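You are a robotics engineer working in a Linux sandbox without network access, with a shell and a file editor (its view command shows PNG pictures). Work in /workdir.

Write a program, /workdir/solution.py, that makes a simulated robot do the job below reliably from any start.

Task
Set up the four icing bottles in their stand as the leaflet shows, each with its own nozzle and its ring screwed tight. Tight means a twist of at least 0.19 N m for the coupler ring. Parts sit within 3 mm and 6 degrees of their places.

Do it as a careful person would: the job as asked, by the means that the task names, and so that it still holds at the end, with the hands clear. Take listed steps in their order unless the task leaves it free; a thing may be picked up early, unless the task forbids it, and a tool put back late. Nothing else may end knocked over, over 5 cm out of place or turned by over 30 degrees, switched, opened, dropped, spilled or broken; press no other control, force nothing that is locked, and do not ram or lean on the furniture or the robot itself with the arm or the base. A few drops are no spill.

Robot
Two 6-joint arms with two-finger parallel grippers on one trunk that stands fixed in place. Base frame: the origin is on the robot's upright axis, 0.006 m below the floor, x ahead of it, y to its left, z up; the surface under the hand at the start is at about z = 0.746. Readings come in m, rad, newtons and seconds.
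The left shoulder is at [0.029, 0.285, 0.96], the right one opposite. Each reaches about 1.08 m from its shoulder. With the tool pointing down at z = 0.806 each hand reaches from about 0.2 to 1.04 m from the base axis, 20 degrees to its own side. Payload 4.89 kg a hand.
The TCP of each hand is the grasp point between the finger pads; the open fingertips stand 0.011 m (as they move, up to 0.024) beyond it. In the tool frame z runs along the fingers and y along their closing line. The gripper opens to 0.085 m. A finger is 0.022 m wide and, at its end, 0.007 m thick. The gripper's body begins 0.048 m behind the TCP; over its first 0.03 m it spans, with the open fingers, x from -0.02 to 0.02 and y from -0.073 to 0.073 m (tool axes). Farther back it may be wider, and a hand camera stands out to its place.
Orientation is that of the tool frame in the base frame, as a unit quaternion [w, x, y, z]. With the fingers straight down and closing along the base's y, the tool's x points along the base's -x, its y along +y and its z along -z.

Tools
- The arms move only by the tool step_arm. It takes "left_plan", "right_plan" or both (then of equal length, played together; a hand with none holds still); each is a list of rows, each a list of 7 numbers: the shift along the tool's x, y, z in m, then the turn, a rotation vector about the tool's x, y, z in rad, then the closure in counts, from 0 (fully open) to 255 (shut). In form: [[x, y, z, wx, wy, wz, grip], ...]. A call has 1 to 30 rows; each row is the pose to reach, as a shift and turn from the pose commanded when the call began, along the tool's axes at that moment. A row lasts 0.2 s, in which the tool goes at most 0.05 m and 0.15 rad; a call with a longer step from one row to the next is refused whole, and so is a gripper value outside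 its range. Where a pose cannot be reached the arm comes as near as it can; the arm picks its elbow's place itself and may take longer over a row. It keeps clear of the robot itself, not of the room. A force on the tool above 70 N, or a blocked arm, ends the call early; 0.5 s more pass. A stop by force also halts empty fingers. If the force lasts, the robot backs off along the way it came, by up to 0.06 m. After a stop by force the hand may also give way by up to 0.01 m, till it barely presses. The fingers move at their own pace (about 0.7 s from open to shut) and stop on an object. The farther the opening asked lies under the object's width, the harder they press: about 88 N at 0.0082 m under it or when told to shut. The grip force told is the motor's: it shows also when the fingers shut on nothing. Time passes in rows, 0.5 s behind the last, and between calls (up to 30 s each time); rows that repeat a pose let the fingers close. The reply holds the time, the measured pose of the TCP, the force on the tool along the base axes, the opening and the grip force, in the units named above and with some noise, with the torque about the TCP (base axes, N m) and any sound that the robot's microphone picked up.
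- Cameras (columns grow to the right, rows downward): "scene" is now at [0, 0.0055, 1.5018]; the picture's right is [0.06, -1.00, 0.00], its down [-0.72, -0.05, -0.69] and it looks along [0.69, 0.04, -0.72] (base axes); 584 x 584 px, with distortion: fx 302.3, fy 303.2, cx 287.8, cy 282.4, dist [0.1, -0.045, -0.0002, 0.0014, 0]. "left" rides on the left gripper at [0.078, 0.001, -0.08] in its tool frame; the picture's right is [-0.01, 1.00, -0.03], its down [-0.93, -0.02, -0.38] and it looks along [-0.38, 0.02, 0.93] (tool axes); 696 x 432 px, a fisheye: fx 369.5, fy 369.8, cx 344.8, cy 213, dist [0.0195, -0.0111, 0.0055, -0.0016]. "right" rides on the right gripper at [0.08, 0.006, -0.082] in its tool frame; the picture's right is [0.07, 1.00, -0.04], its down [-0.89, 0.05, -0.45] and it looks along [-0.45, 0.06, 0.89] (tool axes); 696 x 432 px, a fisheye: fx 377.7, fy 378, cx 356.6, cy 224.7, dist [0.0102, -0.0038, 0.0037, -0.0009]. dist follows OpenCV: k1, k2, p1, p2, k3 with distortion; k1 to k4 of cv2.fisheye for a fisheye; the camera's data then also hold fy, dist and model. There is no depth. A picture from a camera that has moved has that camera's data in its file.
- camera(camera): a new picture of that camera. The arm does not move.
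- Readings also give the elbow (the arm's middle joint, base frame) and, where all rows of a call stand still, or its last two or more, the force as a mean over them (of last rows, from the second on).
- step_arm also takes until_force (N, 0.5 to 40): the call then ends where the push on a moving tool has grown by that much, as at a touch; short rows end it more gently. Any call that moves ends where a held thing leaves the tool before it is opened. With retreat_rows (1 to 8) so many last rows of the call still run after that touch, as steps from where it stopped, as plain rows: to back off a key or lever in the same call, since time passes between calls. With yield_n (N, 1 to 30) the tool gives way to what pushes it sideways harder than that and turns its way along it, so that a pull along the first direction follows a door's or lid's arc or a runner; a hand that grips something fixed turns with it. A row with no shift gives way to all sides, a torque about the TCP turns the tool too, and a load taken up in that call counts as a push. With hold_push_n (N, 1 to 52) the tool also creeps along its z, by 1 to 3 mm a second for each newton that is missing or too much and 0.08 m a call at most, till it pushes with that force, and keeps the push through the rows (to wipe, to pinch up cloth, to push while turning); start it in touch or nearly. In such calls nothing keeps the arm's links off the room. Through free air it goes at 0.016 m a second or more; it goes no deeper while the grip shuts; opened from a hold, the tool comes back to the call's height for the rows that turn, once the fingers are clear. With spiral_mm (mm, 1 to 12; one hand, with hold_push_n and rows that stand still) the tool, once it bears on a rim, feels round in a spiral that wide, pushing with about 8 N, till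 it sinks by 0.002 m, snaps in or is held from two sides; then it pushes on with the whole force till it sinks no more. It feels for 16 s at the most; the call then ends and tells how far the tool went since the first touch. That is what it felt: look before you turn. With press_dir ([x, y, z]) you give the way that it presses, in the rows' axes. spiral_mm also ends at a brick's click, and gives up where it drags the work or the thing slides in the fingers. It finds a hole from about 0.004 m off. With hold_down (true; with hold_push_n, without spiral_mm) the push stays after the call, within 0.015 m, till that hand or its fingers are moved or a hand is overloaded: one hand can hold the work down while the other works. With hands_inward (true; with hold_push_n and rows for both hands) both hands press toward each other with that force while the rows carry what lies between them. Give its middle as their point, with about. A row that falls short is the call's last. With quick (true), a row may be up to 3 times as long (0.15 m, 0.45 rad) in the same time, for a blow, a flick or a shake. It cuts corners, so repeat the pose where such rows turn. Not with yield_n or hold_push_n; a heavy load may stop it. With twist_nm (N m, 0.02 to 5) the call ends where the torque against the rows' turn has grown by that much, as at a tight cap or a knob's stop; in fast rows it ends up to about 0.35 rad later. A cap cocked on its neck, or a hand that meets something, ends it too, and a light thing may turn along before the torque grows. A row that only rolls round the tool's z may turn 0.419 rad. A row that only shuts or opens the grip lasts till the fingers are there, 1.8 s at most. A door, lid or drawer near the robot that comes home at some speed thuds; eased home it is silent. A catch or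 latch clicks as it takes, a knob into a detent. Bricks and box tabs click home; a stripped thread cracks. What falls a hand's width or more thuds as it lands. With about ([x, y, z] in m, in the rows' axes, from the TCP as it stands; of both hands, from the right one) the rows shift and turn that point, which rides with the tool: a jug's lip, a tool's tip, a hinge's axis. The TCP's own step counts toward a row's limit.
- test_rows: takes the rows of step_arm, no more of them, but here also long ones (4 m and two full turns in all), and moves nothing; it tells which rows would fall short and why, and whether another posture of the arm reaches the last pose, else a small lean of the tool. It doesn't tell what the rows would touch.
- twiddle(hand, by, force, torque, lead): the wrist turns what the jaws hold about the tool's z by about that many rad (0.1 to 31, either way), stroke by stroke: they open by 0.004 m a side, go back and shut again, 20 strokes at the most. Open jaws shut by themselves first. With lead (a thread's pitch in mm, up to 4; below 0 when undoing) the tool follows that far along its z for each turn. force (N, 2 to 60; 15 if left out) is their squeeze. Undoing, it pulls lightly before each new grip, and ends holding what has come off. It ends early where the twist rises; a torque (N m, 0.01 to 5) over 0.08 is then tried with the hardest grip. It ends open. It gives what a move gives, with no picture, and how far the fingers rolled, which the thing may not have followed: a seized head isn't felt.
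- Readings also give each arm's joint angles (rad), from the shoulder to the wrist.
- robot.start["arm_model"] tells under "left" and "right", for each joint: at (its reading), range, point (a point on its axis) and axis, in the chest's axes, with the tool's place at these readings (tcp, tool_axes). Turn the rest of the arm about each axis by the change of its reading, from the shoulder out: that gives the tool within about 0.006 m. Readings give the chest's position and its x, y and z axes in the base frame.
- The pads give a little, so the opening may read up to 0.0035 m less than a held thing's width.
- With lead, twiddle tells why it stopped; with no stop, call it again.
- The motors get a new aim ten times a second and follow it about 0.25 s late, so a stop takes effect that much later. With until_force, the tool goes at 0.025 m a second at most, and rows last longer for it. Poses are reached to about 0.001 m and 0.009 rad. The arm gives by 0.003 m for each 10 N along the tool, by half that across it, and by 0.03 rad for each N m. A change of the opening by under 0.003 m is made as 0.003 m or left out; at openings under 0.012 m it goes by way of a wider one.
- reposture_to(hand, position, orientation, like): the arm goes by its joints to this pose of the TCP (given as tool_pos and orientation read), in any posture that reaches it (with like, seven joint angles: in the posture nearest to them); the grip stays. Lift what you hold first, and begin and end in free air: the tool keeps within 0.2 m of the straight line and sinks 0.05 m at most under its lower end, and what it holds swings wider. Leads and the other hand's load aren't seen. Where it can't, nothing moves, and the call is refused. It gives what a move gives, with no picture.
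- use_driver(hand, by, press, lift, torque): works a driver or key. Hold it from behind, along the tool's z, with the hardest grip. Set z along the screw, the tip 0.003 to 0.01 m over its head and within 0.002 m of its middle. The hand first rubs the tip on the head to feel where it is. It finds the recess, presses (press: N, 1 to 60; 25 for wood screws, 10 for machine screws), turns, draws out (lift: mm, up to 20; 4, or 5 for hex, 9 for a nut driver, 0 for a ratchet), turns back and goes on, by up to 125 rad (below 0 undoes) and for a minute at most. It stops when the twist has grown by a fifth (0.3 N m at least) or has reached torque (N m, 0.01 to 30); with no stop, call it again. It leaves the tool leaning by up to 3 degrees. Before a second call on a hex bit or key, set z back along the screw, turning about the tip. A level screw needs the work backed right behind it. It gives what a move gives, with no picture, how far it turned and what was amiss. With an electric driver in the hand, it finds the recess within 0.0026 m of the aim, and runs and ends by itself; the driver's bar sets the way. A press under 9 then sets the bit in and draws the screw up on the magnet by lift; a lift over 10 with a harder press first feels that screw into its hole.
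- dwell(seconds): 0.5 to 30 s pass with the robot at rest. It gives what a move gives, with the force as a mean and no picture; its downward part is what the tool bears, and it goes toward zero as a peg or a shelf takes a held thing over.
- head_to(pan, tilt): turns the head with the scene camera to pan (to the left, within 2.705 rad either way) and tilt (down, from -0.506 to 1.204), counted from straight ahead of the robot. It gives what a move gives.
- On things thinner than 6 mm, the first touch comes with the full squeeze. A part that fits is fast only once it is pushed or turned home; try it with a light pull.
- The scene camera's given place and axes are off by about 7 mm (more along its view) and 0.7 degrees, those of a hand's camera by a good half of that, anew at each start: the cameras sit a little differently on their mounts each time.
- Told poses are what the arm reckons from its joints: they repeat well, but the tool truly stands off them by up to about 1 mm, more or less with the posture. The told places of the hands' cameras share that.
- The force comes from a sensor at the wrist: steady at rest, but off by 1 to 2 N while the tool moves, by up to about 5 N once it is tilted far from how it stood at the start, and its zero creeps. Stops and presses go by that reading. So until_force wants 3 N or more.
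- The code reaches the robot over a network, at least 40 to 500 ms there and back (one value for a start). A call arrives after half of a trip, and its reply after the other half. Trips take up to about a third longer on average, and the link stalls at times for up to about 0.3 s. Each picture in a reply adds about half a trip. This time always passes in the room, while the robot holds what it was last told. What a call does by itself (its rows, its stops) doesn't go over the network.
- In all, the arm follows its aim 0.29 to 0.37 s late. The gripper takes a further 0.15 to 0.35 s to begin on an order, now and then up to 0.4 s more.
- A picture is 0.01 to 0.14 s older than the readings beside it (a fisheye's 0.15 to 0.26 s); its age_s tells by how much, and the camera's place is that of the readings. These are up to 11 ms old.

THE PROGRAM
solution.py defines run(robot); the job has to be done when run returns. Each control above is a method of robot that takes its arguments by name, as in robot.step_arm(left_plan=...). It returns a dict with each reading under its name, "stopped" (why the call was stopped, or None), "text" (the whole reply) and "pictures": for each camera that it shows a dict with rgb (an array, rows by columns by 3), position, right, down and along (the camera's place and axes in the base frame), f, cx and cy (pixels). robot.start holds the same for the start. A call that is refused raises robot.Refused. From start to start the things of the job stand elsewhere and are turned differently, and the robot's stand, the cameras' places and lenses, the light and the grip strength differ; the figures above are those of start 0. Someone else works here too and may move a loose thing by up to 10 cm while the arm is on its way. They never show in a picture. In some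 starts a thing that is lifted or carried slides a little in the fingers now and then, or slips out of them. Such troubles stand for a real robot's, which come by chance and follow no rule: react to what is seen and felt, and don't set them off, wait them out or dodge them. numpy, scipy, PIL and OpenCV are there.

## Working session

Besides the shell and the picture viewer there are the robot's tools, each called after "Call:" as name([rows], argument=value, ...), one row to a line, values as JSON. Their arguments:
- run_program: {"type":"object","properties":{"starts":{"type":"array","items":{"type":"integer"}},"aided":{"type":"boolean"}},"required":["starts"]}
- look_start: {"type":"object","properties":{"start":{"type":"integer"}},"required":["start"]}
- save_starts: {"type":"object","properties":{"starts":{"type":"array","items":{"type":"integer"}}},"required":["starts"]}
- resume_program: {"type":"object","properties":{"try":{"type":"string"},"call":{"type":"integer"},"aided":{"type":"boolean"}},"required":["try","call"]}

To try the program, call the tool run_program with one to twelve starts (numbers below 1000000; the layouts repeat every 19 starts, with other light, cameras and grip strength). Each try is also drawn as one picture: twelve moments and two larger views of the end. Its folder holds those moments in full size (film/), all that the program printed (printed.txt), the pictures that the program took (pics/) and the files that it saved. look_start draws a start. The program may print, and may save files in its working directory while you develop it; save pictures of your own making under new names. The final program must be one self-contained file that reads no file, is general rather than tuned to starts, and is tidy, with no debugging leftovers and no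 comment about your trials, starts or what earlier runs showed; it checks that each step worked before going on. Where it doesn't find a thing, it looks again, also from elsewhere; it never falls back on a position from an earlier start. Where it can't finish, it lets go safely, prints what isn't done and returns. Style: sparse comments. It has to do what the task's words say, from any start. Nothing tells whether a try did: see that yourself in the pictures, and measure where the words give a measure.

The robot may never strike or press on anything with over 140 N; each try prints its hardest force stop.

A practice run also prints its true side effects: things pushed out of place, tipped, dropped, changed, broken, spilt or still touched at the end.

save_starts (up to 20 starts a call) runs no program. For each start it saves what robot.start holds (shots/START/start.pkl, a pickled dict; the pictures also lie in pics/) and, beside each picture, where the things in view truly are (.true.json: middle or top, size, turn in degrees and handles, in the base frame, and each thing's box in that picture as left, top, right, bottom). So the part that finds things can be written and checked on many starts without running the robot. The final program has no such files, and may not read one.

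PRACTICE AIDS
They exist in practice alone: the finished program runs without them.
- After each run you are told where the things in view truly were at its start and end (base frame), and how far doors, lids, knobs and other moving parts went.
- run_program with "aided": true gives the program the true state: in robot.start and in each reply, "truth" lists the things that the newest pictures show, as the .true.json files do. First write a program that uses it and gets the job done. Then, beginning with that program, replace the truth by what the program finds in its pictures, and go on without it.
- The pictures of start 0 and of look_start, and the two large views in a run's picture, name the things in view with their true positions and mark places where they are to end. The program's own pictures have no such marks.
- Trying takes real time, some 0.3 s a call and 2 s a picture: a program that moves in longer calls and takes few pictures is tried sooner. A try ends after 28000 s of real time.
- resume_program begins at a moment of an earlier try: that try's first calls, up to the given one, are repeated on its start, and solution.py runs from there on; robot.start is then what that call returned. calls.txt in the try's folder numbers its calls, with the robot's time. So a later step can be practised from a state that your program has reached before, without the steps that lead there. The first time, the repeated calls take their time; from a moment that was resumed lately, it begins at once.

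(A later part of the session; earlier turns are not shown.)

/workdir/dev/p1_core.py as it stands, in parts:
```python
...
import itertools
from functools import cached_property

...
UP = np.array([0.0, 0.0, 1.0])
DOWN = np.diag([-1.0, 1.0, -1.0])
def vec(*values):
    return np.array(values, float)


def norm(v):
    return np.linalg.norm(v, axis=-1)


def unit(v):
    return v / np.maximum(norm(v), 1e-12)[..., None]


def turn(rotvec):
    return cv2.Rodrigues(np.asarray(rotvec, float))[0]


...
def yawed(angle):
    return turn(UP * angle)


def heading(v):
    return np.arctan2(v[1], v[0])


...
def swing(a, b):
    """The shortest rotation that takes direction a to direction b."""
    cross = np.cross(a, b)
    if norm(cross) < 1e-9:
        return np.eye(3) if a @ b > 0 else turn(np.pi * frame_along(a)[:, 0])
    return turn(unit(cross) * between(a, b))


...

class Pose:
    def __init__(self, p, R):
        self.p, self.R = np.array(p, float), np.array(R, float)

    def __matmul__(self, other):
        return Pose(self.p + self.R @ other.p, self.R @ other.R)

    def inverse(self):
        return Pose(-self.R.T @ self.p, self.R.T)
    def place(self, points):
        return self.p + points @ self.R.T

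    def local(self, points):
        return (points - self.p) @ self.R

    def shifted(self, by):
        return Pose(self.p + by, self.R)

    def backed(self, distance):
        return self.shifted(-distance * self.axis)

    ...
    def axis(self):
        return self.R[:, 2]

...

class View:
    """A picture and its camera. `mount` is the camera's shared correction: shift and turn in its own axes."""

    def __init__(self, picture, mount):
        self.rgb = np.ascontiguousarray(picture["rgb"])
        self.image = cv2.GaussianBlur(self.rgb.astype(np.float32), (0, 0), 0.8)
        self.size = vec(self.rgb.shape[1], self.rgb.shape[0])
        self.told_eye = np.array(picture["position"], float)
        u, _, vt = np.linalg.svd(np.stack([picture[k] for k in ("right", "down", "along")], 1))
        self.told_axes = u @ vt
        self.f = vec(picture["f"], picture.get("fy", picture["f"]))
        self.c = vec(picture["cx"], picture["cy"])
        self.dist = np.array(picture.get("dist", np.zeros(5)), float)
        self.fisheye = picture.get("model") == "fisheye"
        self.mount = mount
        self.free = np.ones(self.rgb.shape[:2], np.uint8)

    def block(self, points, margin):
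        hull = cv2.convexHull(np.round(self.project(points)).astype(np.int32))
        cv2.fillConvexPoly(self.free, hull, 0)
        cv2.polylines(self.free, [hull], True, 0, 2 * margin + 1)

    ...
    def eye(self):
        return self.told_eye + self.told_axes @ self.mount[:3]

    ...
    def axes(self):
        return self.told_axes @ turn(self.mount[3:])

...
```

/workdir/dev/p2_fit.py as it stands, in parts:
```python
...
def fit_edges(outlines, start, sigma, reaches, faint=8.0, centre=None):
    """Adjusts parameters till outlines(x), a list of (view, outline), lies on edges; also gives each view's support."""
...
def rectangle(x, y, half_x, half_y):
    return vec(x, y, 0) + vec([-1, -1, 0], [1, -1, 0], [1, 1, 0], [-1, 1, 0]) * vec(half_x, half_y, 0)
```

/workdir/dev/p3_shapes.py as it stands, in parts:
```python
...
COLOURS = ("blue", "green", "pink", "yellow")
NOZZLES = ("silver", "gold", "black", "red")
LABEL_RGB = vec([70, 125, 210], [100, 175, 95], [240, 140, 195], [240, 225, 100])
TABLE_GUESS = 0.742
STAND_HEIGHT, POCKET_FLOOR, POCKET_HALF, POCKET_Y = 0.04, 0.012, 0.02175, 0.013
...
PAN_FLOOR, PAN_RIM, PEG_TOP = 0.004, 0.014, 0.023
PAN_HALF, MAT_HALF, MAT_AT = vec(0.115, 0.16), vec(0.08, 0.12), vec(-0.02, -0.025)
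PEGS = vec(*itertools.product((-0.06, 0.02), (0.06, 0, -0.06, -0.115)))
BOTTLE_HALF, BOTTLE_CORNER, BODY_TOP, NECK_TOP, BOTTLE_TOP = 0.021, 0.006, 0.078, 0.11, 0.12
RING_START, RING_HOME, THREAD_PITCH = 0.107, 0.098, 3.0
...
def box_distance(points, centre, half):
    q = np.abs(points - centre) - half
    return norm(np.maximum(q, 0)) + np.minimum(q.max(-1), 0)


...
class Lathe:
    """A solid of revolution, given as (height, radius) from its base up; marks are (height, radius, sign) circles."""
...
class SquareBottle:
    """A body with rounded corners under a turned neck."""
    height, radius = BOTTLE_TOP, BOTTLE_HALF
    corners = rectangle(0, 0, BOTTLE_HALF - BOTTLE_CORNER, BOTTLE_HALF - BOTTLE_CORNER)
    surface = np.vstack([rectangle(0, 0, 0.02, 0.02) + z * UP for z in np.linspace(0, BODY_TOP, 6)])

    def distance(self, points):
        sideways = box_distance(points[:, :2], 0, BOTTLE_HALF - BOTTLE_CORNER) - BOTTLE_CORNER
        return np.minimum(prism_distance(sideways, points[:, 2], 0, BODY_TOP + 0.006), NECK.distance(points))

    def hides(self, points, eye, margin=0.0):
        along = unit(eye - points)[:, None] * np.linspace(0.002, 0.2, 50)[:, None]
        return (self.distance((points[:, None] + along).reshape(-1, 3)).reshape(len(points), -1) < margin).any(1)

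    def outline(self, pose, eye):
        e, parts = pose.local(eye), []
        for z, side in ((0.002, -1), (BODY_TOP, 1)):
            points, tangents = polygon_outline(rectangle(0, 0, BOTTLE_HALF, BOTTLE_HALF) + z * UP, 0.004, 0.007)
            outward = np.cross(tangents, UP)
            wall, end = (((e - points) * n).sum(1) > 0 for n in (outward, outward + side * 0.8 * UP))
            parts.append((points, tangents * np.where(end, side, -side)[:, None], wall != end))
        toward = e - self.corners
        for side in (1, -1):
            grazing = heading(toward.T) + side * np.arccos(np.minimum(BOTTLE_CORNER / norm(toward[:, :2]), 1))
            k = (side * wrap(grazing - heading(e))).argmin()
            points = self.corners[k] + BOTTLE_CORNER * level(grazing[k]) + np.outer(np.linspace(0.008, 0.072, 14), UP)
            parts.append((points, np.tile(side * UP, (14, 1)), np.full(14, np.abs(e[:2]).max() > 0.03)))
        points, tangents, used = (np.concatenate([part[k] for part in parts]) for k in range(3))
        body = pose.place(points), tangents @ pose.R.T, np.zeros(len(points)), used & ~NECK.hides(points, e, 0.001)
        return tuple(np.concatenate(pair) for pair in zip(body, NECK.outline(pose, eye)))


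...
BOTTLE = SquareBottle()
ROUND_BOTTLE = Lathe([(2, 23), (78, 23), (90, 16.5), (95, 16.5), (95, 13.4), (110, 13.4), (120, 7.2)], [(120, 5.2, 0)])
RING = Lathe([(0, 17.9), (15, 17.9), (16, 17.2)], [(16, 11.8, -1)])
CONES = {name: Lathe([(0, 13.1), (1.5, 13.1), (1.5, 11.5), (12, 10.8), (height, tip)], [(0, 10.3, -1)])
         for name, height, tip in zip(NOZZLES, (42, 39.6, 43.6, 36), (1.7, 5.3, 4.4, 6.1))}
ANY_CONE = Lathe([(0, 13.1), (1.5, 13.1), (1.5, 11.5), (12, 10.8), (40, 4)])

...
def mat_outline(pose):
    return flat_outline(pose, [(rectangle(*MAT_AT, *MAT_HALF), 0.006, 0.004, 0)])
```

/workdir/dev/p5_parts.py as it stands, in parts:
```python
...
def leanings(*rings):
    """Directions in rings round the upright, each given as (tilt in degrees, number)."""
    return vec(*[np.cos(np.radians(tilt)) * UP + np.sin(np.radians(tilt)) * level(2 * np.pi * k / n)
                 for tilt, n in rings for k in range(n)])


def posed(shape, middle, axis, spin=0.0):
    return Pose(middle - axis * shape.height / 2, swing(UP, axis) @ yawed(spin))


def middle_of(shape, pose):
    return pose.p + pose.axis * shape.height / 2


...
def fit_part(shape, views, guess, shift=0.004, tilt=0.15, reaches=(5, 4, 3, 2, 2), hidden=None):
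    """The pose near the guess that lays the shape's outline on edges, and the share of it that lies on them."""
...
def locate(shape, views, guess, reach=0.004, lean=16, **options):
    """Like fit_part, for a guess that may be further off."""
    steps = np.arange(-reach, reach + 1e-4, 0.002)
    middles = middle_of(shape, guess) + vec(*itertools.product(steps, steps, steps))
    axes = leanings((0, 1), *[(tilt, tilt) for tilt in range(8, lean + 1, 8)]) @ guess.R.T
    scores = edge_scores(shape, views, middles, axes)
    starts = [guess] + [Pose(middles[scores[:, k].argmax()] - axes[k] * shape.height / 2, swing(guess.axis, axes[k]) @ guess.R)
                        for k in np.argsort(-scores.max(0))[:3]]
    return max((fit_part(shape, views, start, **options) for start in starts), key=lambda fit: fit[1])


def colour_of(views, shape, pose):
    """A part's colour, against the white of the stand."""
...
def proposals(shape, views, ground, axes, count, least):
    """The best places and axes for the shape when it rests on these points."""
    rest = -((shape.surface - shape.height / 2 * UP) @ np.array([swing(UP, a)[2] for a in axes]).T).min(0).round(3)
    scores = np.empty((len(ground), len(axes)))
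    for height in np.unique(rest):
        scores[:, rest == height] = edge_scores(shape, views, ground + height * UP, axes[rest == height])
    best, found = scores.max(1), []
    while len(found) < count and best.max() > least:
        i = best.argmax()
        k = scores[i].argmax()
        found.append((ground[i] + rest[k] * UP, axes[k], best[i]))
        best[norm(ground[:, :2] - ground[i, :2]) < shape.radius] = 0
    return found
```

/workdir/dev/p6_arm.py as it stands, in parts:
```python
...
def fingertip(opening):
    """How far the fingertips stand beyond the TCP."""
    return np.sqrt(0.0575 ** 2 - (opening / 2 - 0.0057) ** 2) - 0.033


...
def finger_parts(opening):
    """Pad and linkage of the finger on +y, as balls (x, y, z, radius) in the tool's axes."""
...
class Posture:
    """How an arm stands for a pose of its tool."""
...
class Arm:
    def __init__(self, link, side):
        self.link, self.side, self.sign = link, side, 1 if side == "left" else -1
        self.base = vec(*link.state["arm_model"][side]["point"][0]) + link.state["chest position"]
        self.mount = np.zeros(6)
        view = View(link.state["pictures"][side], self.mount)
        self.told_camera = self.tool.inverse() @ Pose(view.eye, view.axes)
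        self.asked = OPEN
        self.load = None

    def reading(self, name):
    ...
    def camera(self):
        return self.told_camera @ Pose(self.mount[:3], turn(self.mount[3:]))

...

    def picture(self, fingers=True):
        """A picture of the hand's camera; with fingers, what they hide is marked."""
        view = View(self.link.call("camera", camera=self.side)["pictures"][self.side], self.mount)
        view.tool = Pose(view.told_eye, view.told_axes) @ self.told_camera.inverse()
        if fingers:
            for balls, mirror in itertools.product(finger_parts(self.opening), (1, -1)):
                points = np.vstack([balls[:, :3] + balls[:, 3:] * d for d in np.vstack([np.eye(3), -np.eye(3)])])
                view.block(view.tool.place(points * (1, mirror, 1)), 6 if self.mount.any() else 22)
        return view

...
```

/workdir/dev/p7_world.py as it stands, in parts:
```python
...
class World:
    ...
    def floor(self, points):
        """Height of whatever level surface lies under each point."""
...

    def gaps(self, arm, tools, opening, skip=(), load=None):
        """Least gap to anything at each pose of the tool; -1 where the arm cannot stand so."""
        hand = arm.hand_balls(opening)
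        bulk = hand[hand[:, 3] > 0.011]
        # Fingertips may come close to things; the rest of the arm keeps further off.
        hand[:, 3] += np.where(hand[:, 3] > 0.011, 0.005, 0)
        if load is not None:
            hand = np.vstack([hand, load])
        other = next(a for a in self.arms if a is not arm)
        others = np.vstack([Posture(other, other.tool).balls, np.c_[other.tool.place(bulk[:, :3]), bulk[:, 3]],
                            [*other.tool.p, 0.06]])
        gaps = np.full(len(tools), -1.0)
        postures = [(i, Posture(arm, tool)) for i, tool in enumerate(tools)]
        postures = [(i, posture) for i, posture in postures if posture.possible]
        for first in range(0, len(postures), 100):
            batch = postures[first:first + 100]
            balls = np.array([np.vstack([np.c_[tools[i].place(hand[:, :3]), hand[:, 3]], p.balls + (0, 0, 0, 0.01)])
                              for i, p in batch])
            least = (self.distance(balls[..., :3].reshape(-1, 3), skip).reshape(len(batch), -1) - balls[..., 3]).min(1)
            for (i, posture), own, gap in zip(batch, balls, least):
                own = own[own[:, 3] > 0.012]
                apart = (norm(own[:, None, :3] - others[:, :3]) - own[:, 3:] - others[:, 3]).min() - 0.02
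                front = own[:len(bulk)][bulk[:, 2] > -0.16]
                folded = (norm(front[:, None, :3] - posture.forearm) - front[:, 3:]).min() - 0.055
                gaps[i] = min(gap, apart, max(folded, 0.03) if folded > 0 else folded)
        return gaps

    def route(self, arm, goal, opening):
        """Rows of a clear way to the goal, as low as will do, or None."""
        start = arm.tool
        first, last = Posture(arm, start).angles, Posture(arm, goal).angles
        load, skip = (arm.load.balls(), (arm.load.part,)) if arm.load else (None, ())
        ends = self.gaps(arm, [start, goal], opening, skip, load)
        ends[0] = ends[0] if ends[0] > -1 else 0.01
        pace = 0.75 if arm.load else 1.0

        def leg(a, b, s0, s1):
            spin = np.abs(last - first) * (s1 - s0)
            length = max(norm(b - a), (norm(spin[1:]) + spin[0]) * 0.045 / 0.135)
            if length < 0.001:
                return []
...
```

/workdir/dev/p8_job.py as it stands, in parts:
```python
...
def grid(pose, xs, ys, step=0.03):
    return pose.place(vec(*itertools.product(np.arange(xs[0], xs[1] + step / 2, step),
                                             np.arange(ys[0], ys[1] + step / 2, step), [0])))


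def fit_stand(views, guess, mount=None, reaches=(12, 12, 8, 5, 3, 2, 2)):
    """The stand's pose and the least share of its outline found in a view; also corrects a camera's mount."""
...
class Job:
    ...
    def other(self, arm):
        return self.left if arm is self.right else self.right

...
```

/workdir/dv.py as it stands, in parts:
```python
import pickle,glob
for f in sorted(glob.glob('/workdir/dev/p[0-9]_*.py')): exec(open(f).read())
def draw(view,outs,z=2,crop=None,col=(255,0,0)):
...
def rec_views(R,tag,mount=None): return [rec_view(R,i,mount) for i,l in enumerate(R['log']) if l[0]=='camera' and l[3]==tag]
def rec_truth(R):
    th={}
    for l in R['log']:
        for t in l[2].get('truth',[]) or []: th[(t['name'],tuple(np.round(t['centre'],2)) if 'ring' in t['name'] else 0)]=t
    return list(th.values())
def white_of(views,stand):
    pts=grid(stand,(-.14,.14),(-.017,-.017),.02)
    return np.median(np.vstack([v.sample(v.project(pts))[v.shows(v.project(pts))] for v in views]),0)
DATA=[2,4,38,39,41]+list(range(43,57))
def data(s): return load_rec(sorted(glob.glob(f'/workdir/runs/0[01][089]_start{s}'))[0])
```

```bash
cd /workdir && python3 - <<'E'
p='dev/p3_shapes.py'; s=open(p).read()
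s=s.replace('0.021, 0.006, 0.078','0.021, 0.0095, 0.078').replace('z * UP, 0.004, 0.007)','z * UP, 0.004, 0.0085)')
s=s.replace('''TABLE_GUESS''','''TINTS = dict(blue=(0.32, 0.49, 0.66), green=(0.37, 0.54, 0.32), pink=(0.74, 0.42, 0.54), yellow=(0.76, 0.66, 0.27),
             silver=(0.44, 0.46, 0.48), gold=(0.5, 0.43, 0.19), black=(0.12, 0.125, 0.145), red=(0.6, 0.19, 0.19),
             white=(0.53, 0.54, 0.56))
TABLE_GUESS''',1)
s=s.replace('''    surface = np.vstack([rectangle(0, 0, 0.02, 0.02) + z * UP for z in np.linspace(0, BODY_TOP, 6)])
''','''    surface = np.vstack([rectangle(0, 0, half, half) + z * UP
                         for z, half in [(z, BOTTLE_HALF) for z in np.linspace(0, BODY_TOP, 6)] + [(NECK_TOP, 0.01)]])

    @property
    def templates(self):
        return ANY_BOTTLE.templates
''').replace('ROUND_BOTTLE','ANY_BOTTLE')
s=s.replace('ANY_CONE = ','''CAPPED = {name: Lathe([(90, 16.5), (95, 16.5), (95, 13.4), *zip(1000 * (NECK_TOP + cone.z[1:]), 1000 * cone.r[1:])])
          for name, cone in CONES.items()}
ANY_CONE = ''')
s=s.replace('[(16, 11.8, -1)])','[(16, 11.8, -1), (0, 14, -1)])')
open(p,'w').write(s)

p='dev/p5_parts.py'; s=open(p).read()
s=s.replace('''    return max((fit_part(shape, views, start, **options) for start in starts), key=lambda fit: fit[1])
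''','''    fits = [fit_part(shape, views, start, **options) for start in starts]
    return max(fits, key=lambda fit: fit[1] + 0.03 * (fit is fits[0]))
''')
s=s.replace('''        found.append((ground[i] + rest[k] * UP, axes[k], best[i]))''','''        found.append(posed(shape, ground[i] + rest[k] * UP, axes[k]))''')
s=s.replace('''def posed(shape, middle, axis, spin=0.0):
    return Pose(middle - axis * shape.height / 2, swing(UP, axis) @ yawed(spin))''','''def posed(shape, middle, axis):
    return Pose(middle - axis * shape.height / 2, swing(UP, axis))''').replace('"""The best places and axes for the shape','"""The likeliest poses of the shape')
s+='''

def tint_mismatch(seen, expected):
    seen, expected = seen + 0.01, vec(*expected) + 0.01
    return np.hypot(norm(seen / seen.sum() - expected / expected.sum()) / 0.045, np.log(seen.sum() / expected.sum()) / 0.3)


class Part:
    """A bottle, nozzle or ring. Its pose has the middle of its base as origin and is None while it is missing."""
    spins = (0,)

    def __init__(self, tint, shape):
        self.tint, self.shape = tint, shape
        self.pose = self.last_seen = None
        self.seated = False
        self.failed_grasps = []

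    def __str__(self):
        return f"the {self.tint} {type(self).__name__.lower()}"

    @property
    def middle(self):
        return middle_of(self.shape, self.pose)

    def distance(self, points):
        return self.shape.distance(self.pose.local(points))

    def hides(self, points, eye):
        return self.shape.hides(self.pose.local(points), self.pose.local(eye), 0.0005)

    def rest_at(self, pose):
        if pose.tilt < 0.06:
            pose = Pose(middle_of(self.shape, pose) - self.shape.height / 2 * UP, swing(pose.axis, UP) @ pose.R)
        self.pose = pose

    def lose(self, near=None):
        self.last_seen = self.middle if near is None else near
        self.pose, self.seated = None, False


class Bottle(Part):
    rough, resting, spins = ANY_BOTTLE, leanings((0, 1), (90, 60)), (0, 0.52, 1.05)
    width, squeeze, clearing = 0.042, 0.004, 0.042


class Nozzle(Part):
    rough, resting = ANY_CONE, leanings((0, 1), (86, 30), (103, 30))
    width, squeeze, clearing = 0.0225, 0.004, 0.042


class Ring(Part):
    rough, resting = RING, leanings((0, 1), (25, 8), (90, 20), (155, 8), (180, 1))
    width, squeeze, clearing = 0.036, 0.0045, 0.058


def recognise(parts, views, ground, others):
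    """Finds loose parts of one kind that rest on the ground points, clear of the others; returns those it found."""
    kind, claims = type(parts[0]), []
    for guess in proposals(kind.rough, views, ground, kind.resting, len(parts) + 6, 0.4):
        if any(other.distance(middle_of(kind.rough, guess)[None])[0] < 0.004 for other in others):
            continue
        tint, fits = colour_of(views, kind.rough, guess), {}
        for part in parts:
            mismatch = tint_mismatch(tint, TINTS[part.tint])
            if mismatch > 3.3:
                continue
            if part.shape not in fits:
                fits[part.shape] = max((locate(part.shape, views, guess.spun(spin)) for spin in kind.spins),
                                       key=lambda fit: fit[1])
            pose, support = fits[part.shape]
            moved = 0.03 if part.pose is None else min(norm(pose.p - part.pose.p), 0.04)
            if support > 0.53:
                claims.append((support - 0.01 * mismatch ** 2 - moved, part, pose))
    found = []
    for _, part, pose in sorted(claims, key=lambda claim: -claim[0]):
        middle = middle_of(part.shape, pose)[None]
        if part not in found and all(other.distance(middle)[0] > 0.006 for other in found + others):
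            part.rest_at(pose)
            found.append(part)
    return found
'''
open(p,'w').write(s)

p='dev/p1_core.py'; s=open(p).read()
s=s.replace('''    def backed(self''','''    def spun(self, angle):
        return Pose(self.p, self.R @ yawed(angle))

    def backed(self''')
s=s.replace('''class View:
    """A picture and its camera. `mount` is the camera's shared correction: shift and turn in its own axes."""

    def __init__(self, picture, mount):''','''class View:
    """A picture and its camera. `mount` is the camera's shared correction: shift and turn in its own axes."""

    def __init__(self, picture, mount, white=200.0):''').replace('        self.mount = mount\n','        self.mount, self.white = mount, white\n')
s=s.replace('''class Pose:''','''def grid(xs, ys, step):
    return vec(*itertools.product(*(np.arange(low, high + step / 2, step) for low, high in (xs, ys)), [0]))


class Pose:''')
open(p,'w').write(s)

p='dev/p6_arm.py'; s=open(p).read()
s=s.replace('''        self.mount = np.zeros(6)
''','''        self.mount, self.white = np.zeros(6), 200.0
''').replace('[self.side], self.mount)\n        view.tool','[self.side], self.mount, self.white)\n        view.tool')
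s=s.replace('        self.load = None\n','        self.load = self.held = None\n')
s=s.replace('''    def picture(self, fingers=True):
        """A picture of the hand's camera; with fingers, what they hide is marked."""''','''    def picture(self):
        """A picture of the hand's camera, with what the fingers hide marked."""''')
s=s.replace('''        if fingers:
            for balls, mirror in itertools.product(finger_parts(self.opening), (1, -1)):
                points = np.vstack([balls[:, :3] + balls[:, 3:] * d for d in np.vstack([np.eye(3), -np.eye(3)])])
                view.block(view.tool.place(points * (1, mirror, 1)), 6 if self.mount.any() else 22)
''','''        for balls, mirror in itertools.product(finger_parts(self.opening), (1, -1)):
            points = np.vstack([balls[:, :3] + balls[:, 3:] * d for d in np.vstack([np.eye(3), -np.eye(3)])])
            view.block(view.tool.place(points * (1, mirror, 1)), 5 if self.mount.any() else 22)
''')
open(p,'w').write(s)

p='dev/p7_world.py'; s=open(p).read()
s=s.replace('''    def gaps(self, arm, tools, opening, skip=(), load=None):''','''    def on_table(self, points, margin):
        across = self.wall.local(points)[:, 1]
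        return (across < -margin) & (across > margin - 1.22) & (self.leaflet.local(points)[:, 0] < 0.2 - margin)

    def ground(self, points):
        """Points at every height at which a part may rest there."""
        points = points[self.on_table(points, 0.01)]
        points[:, 2] = self.floor(points) + 0.001
        uneven = box_distance(self.pan.local(points)[:, :2], 0, PAN_HALF) < 0.02
        return np.vstack([points[~uneven]] + [points[uneven] * (1, 1, 0) + (self.table + z) * UP
                                              for z in (0.002, 0.008, PAN_RIM)])

    def hider(self, *seen):
        """A test of which points are hidden from an eye by parts other than these."""
        def hidden(points, eye):
            out = np.zeros(len(points), bool)
            for part in self.parts:
                if part.pose is not None and part not in seen:
                    behind = norm(np.cross(unit(points - eye), part.middle - eye)) < 0.6 * part.shape.height + 0.012
                    if behind.any():
                        out[behind] |= part.hides(points[behind], eye)
            return out

        return hidden

    def gaps(self, arm, tools, opening, skip=(), load=None, alone=False):''')
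s=s.replace('''        others = np.vstack([Posture(other, other.tool).balls, np.c_[other.tool.place(bulk[:, :3]), bulk[:, 3]],
                            [*other.tool.p, 0.06]])''','''        aside = self.rest(other) if alone else other.tool
        others = np.vstack([Posture(other, aside).balls, np.c_[aside.place(bulk[:, :3]), bulk[:, 3]], [*aside.p, 0.06]])''')
s=s.replace('''        """Least gap to anything at each pose of the tool; -1 where the arm cannot stand so."""''','''        """Least gap to anything at each pose of the tool, -1 where it is out of reach; alone: the other arm rests."""''')
s=s.replace('''    def gaps(self''','''    def rest(self, arm):
        y = min(0.45, self.wall.place(vec(-0.25, -0.27, 0))[1]) if arm.side == "left" else -0.55
        return Pose([0.42, y, self.table + 0.27], DOWN)

    def gaps(self''')
s=s.replace('''        load, skip = (arm.load.balls(), (arm.load.part,)) if arm.load else (None, ())
''','''        load, skip = None, (arm.load,)
        if arm.load:
            load = np.pad(arm.held.place(arm.load.shape.surface), ((0, 0), (0, 1)))
''')
open(p,'w').write(s)
E
cat > dev/p7b_plan.py <<'E'


# Choosing a hand and a grasp

HOVER = 0.05
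Plan = namedtuple("Plan", "cost arm grasp width opening spin goal")


def grasps(part):
    """Poses of the tool in the part's axes, each with the width between the pads."""
    for degrees in (0, 15, -15, 30, -30, 45, -45, 60, -60, 75, -75, 90, -90, 120, -120, 135, -135):
        R = turn([0, np.radians(degrees), 0]) @ DOWN
        if isinstance(part, Bottle):
            height, from_tip, from_side = 0.072 - 0.0002 * min(abs(degrees), 60), 0.012, 0.011
        else:
            # The pads' lowest corner stays above the base, clear of a nozzle's flange.
            height, from_tip, from_side = 0.01, *(np.interp(abs(degrees), (0, 15, 45, 75, 90), mm) / 1000
                                                  for mm in ((7, 5.5, 5, 5, 6), (11, 6.5, 5, 6, 7)))
        touch = vec(np.sign(degrees) * (from_side - 0.011), 0, fingertip(part.width) - from_tip)
        if abs(degrees) <= 90 or isinstance(part, Ring):
            yield Pose(height * UP - R @ touch, R), part.width
    if isinstance(part, Nozzle):
        for side in (1, -1):
            R, length = turn([side * np.pi / 2, 0, 0]), part.shape.height
            yield Pose(length / 2 * UP - R[:, 2] * (fingertip(length) - 0.001), R), length


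def passage_costs(world, arm, part, tools, width, opening, rise):
    """How awkward it is to reach each pose with open fingers, close them and lift by rise; inf where it won't do."""
    costs = np.full(len(tools), np.inf)
    for i, tool in enumerate(tools):
        if tool.axis[2] < 0.05:
            costs[i] = (np.pi - tool.tilt) ** 2 + Posture(arm, tool).strain
    checks = [(width, 0, 0), (opening, 0, 0), (opening, 0.004, 0), (opening, 0.012, 0), (opening, 0.027, 0),
              (opening, HOVER, 0), (width, 0, rise / 2), (width, 0, rise)]
    for span, back, up in checks:
        left = np.flatnonzero(np.isfinite(costs))
        gaps = world.gaps(arm, [tools[i].backed(back).shifted(up * UP) for i in left], span, (part,), alone=True)
        costs[left] += np.where(gaps > 0.0003, 0.002 / (np.abs(gaps) + 0.001), np.inf)
    return costs


def plan_move(world, part, goals, favoured):
    """The easiest way to take a part to one of these poses, or None."""
    spins = np.radians(np.arange(0, 360, 90 if isinstance(part, Bottle) else 10))
    lowest = np.cross(part.pose.axis, UP) @ part.pose.R
    if not isinstance(part, Bottle) and norm(lowest) > 0.01:
        spins = spins + heading(lowest)
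    best = None
    for (grasp, width), arm, slack in itertools.product(grasps(part), world.arms, (0.013, 0.007)):
        extra = (arm is not favoured) * 1.5 + (slack < 0.01) * 1.2
        picks = [part.pose.spun(spin) @ grasp for spin in spins]
        pick_costs = extra + passage_costs(world, arm, part, picks, width, width + slack, 0.03)
        for failed in part.failed_grasps:
            pick_costs += [3 * np.exp(-(np.abs(np.abs(failed.T @ tool.R) - np.eye(3)).max() / 0.4) ** 2) for tool in picks]
        if pick_costs.min() >= (best.cost if best else np.inf):
            continue
        places = [goal @ grasp for goal in goals]
        place_costs = passage_costs(world, arm, part, places, width, width + 0.012, part.clearing)
        turning = norm(np.array([Posture(arm, tool).angles for tool in picks])[:, None]
                       - [Posture(arm, tool).angles for tool in places])
        costs = pick_costs[:, None] + place_costs + 0.1 * turning
        i, j = np.unravel_index(costs.argmin(), costs.shape)
        if costs[i, j] < (best.cost if best else np.inf):
            best = Plan(costs[i, j], arm, grasp, width, width + slack, spins[i], goals[j])
    return best
E
sed -i 's/^from functools import cached_property/from collections import namedtuple\nfrom functools import cached_property/' dev/p1_core.py
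sed -i "s#p\[0-9\]_\*.py#p[0-9]*_*.py#; s/pts=grid(stand,(-.14,.14),(-.017,-.017),.02)/pts=stand.place(grid((-.14,.14),(-.017,-.017),.02))/" dv.py
git init -q . 2>/dev/null; printf 'runs\nshots\nv\npics\nstart0\n__pycache__\n' > .gitignore; mv dev/p7b_plan.py dev/p8_plan.py; mv dev/p8_job.py dev/p9_job.py
cat > t6.py <<'E'
from dv import *
import time,sys
NM=dict(round='silver',star='gold',petal='black',drop='red',coupler='white',blue='blue',green='green',pink='pink',yellow='yellow')
for s in DATA[int(sys.argv[1])::2]:
    R=data(s); T=rec_truth(R); K=R['kept']; stand=Pose(*K['stand']); pan=Pose(*K['pan'])
    TS={t['name']:t for t in T}
    if s==50: 
        stand=Pose(np.array(TS['bottle stand']['centre'])+.02*UP,stand.R)
        for tag,h in (('calL','left'),('calR','right')):
            m=np.zeros(6); fit_stand(rec_views(R,tag,m),stand,m); K['mounts'][h]=m
    V=rec_views(R,'pan'); wh=white_of(rec_views(R,'calR'),stand)
    for v in V: v.white=wh
    VB=rec_views(R,'bottles'); wh=white_of(rec_views(R,'calL'),stand)
    for v in VB: v.white=wh
    w=World([]); w.stand=stand; w.table=stand.p[2]-.04; w.wall=Pose(*K['wall']); w.leaflet=Pose(*K['leaflet'])
    x,sup=fit_edges(lambda x:[(v,mat_outline(Pose([x[0],x[1],w.table+PAN_RIM],yawed(x[2])))) for v in V],[*pan.p[:2],pan.yaw],[.02,.02,.1],(16,12,8,5,3,2))
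    w.pan=Pose([x[0],x[1],w.table+PAN_RIM],yawed(x[2])); t=TS['nozzle pan']
    o='%d pan %s>%s %.1f>%.1f %.2f'%(s,((pan.p-t['centre'])[:2]*1e3).round(),((w.pan.p-t['centre'])[:2]*1e3).round(),np.degrees(pan.yaw)-t['yaw'],np.degrees(w.pan.yaw)-t['yaw'],sup[:,0].sum()/sup[:,1].sum())
    B=[Bottle(c,BOTTLE) for c in COLOURS]; N=[Nozzle(c,CONES[c]) for c in NOZZLES]; G=[Ring('white',RING) for c in NOZZLES]
    t0=time.time()
    g=w.ground(w.pan.place(grid((-0.19, 0.15), (-0.25, 0.18),.003)))
    f=recognise(G,V,g,[]); t1=time.time(); f+=recognise(N,V,g,f); t2=time.time()
    f+=recognise(B,VB,w.ground(w.wall.place(grid((-0.42, 0.25), (-0.55, -0.08),.004))),[])
    E=[]
    for p in f:
        t=min(T,key=lambda t:norm(p.middle-t['centre'])); assert NM[t['name'].split()[0]]==p.tint,(s,p.tint,t)
        E.append((norm(p.middle-t['centre'])*1e3,abs(np.degrees(p.pose.tilt)-t['tilt'])))
    print(o,len(f),np.max(E,0).round(1),'%.0f %.0f %.0f'%(t1-t0,t2-t1,time.time()-t2),flush=True)
    pickle.dump(dict(start=R['start'],mounts=K['mounts'],w={k:(getattr(w,k).p,getattr(w,k).R) for k in ('stand','pan','wall','leaflet')},parts=[p.pose and (p.pose.p,p.pose.R) for p in B+N+G]),open(f'v/world{s}.pkl','wb'))
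E
export OMP_NUM_THREADS=1; (python3 t6.py 0 & python3 t6.py 1; wait)
```

```text
Traceback (most recent call last):
  File "/workdir/t6.py", line 11, in <module>
    V=rec_views(R,'pan'); wh=white_of(rec_views(R,'calR'),stand)
                             ~~~~~~~~^^^^^^^^^^^^^^^^^^^^^^^^^^^
  File "/workdir/dv.py", line 45, in white_of
    pts=stand.place(grid((-.14,.14),(-.017,-.017),.02))
                    ~~~~^^^^^^^^^^^^^^^^^^^^^^^^^^^^^^
  File "<string>", line 6, in grid
AttributeError: 'tuple' object has no attribute 'place'
Traceback (most recent call last):
  File "/workdir/t6.py", line 11, in <module>
    V=rec_views(R,'pan'); wh=white_of(rec_views(R,'calR'),stand)
                             ~~~~~~~~^^^^^^^^^^^^^^^^^^^^^^^^^^^
  File "/workdir/dv.py", line 45, in white_of
    pts=stand.place(grid((-.14,.14),(-.017,-.017),.02))
                    ~~~~^^^^^^^^^^^^^^^^^^^^^^^^^^^^^^
  File "<string>", line 6, in grid
AttributeError: 'tuple' object has no attribute 'place'
```

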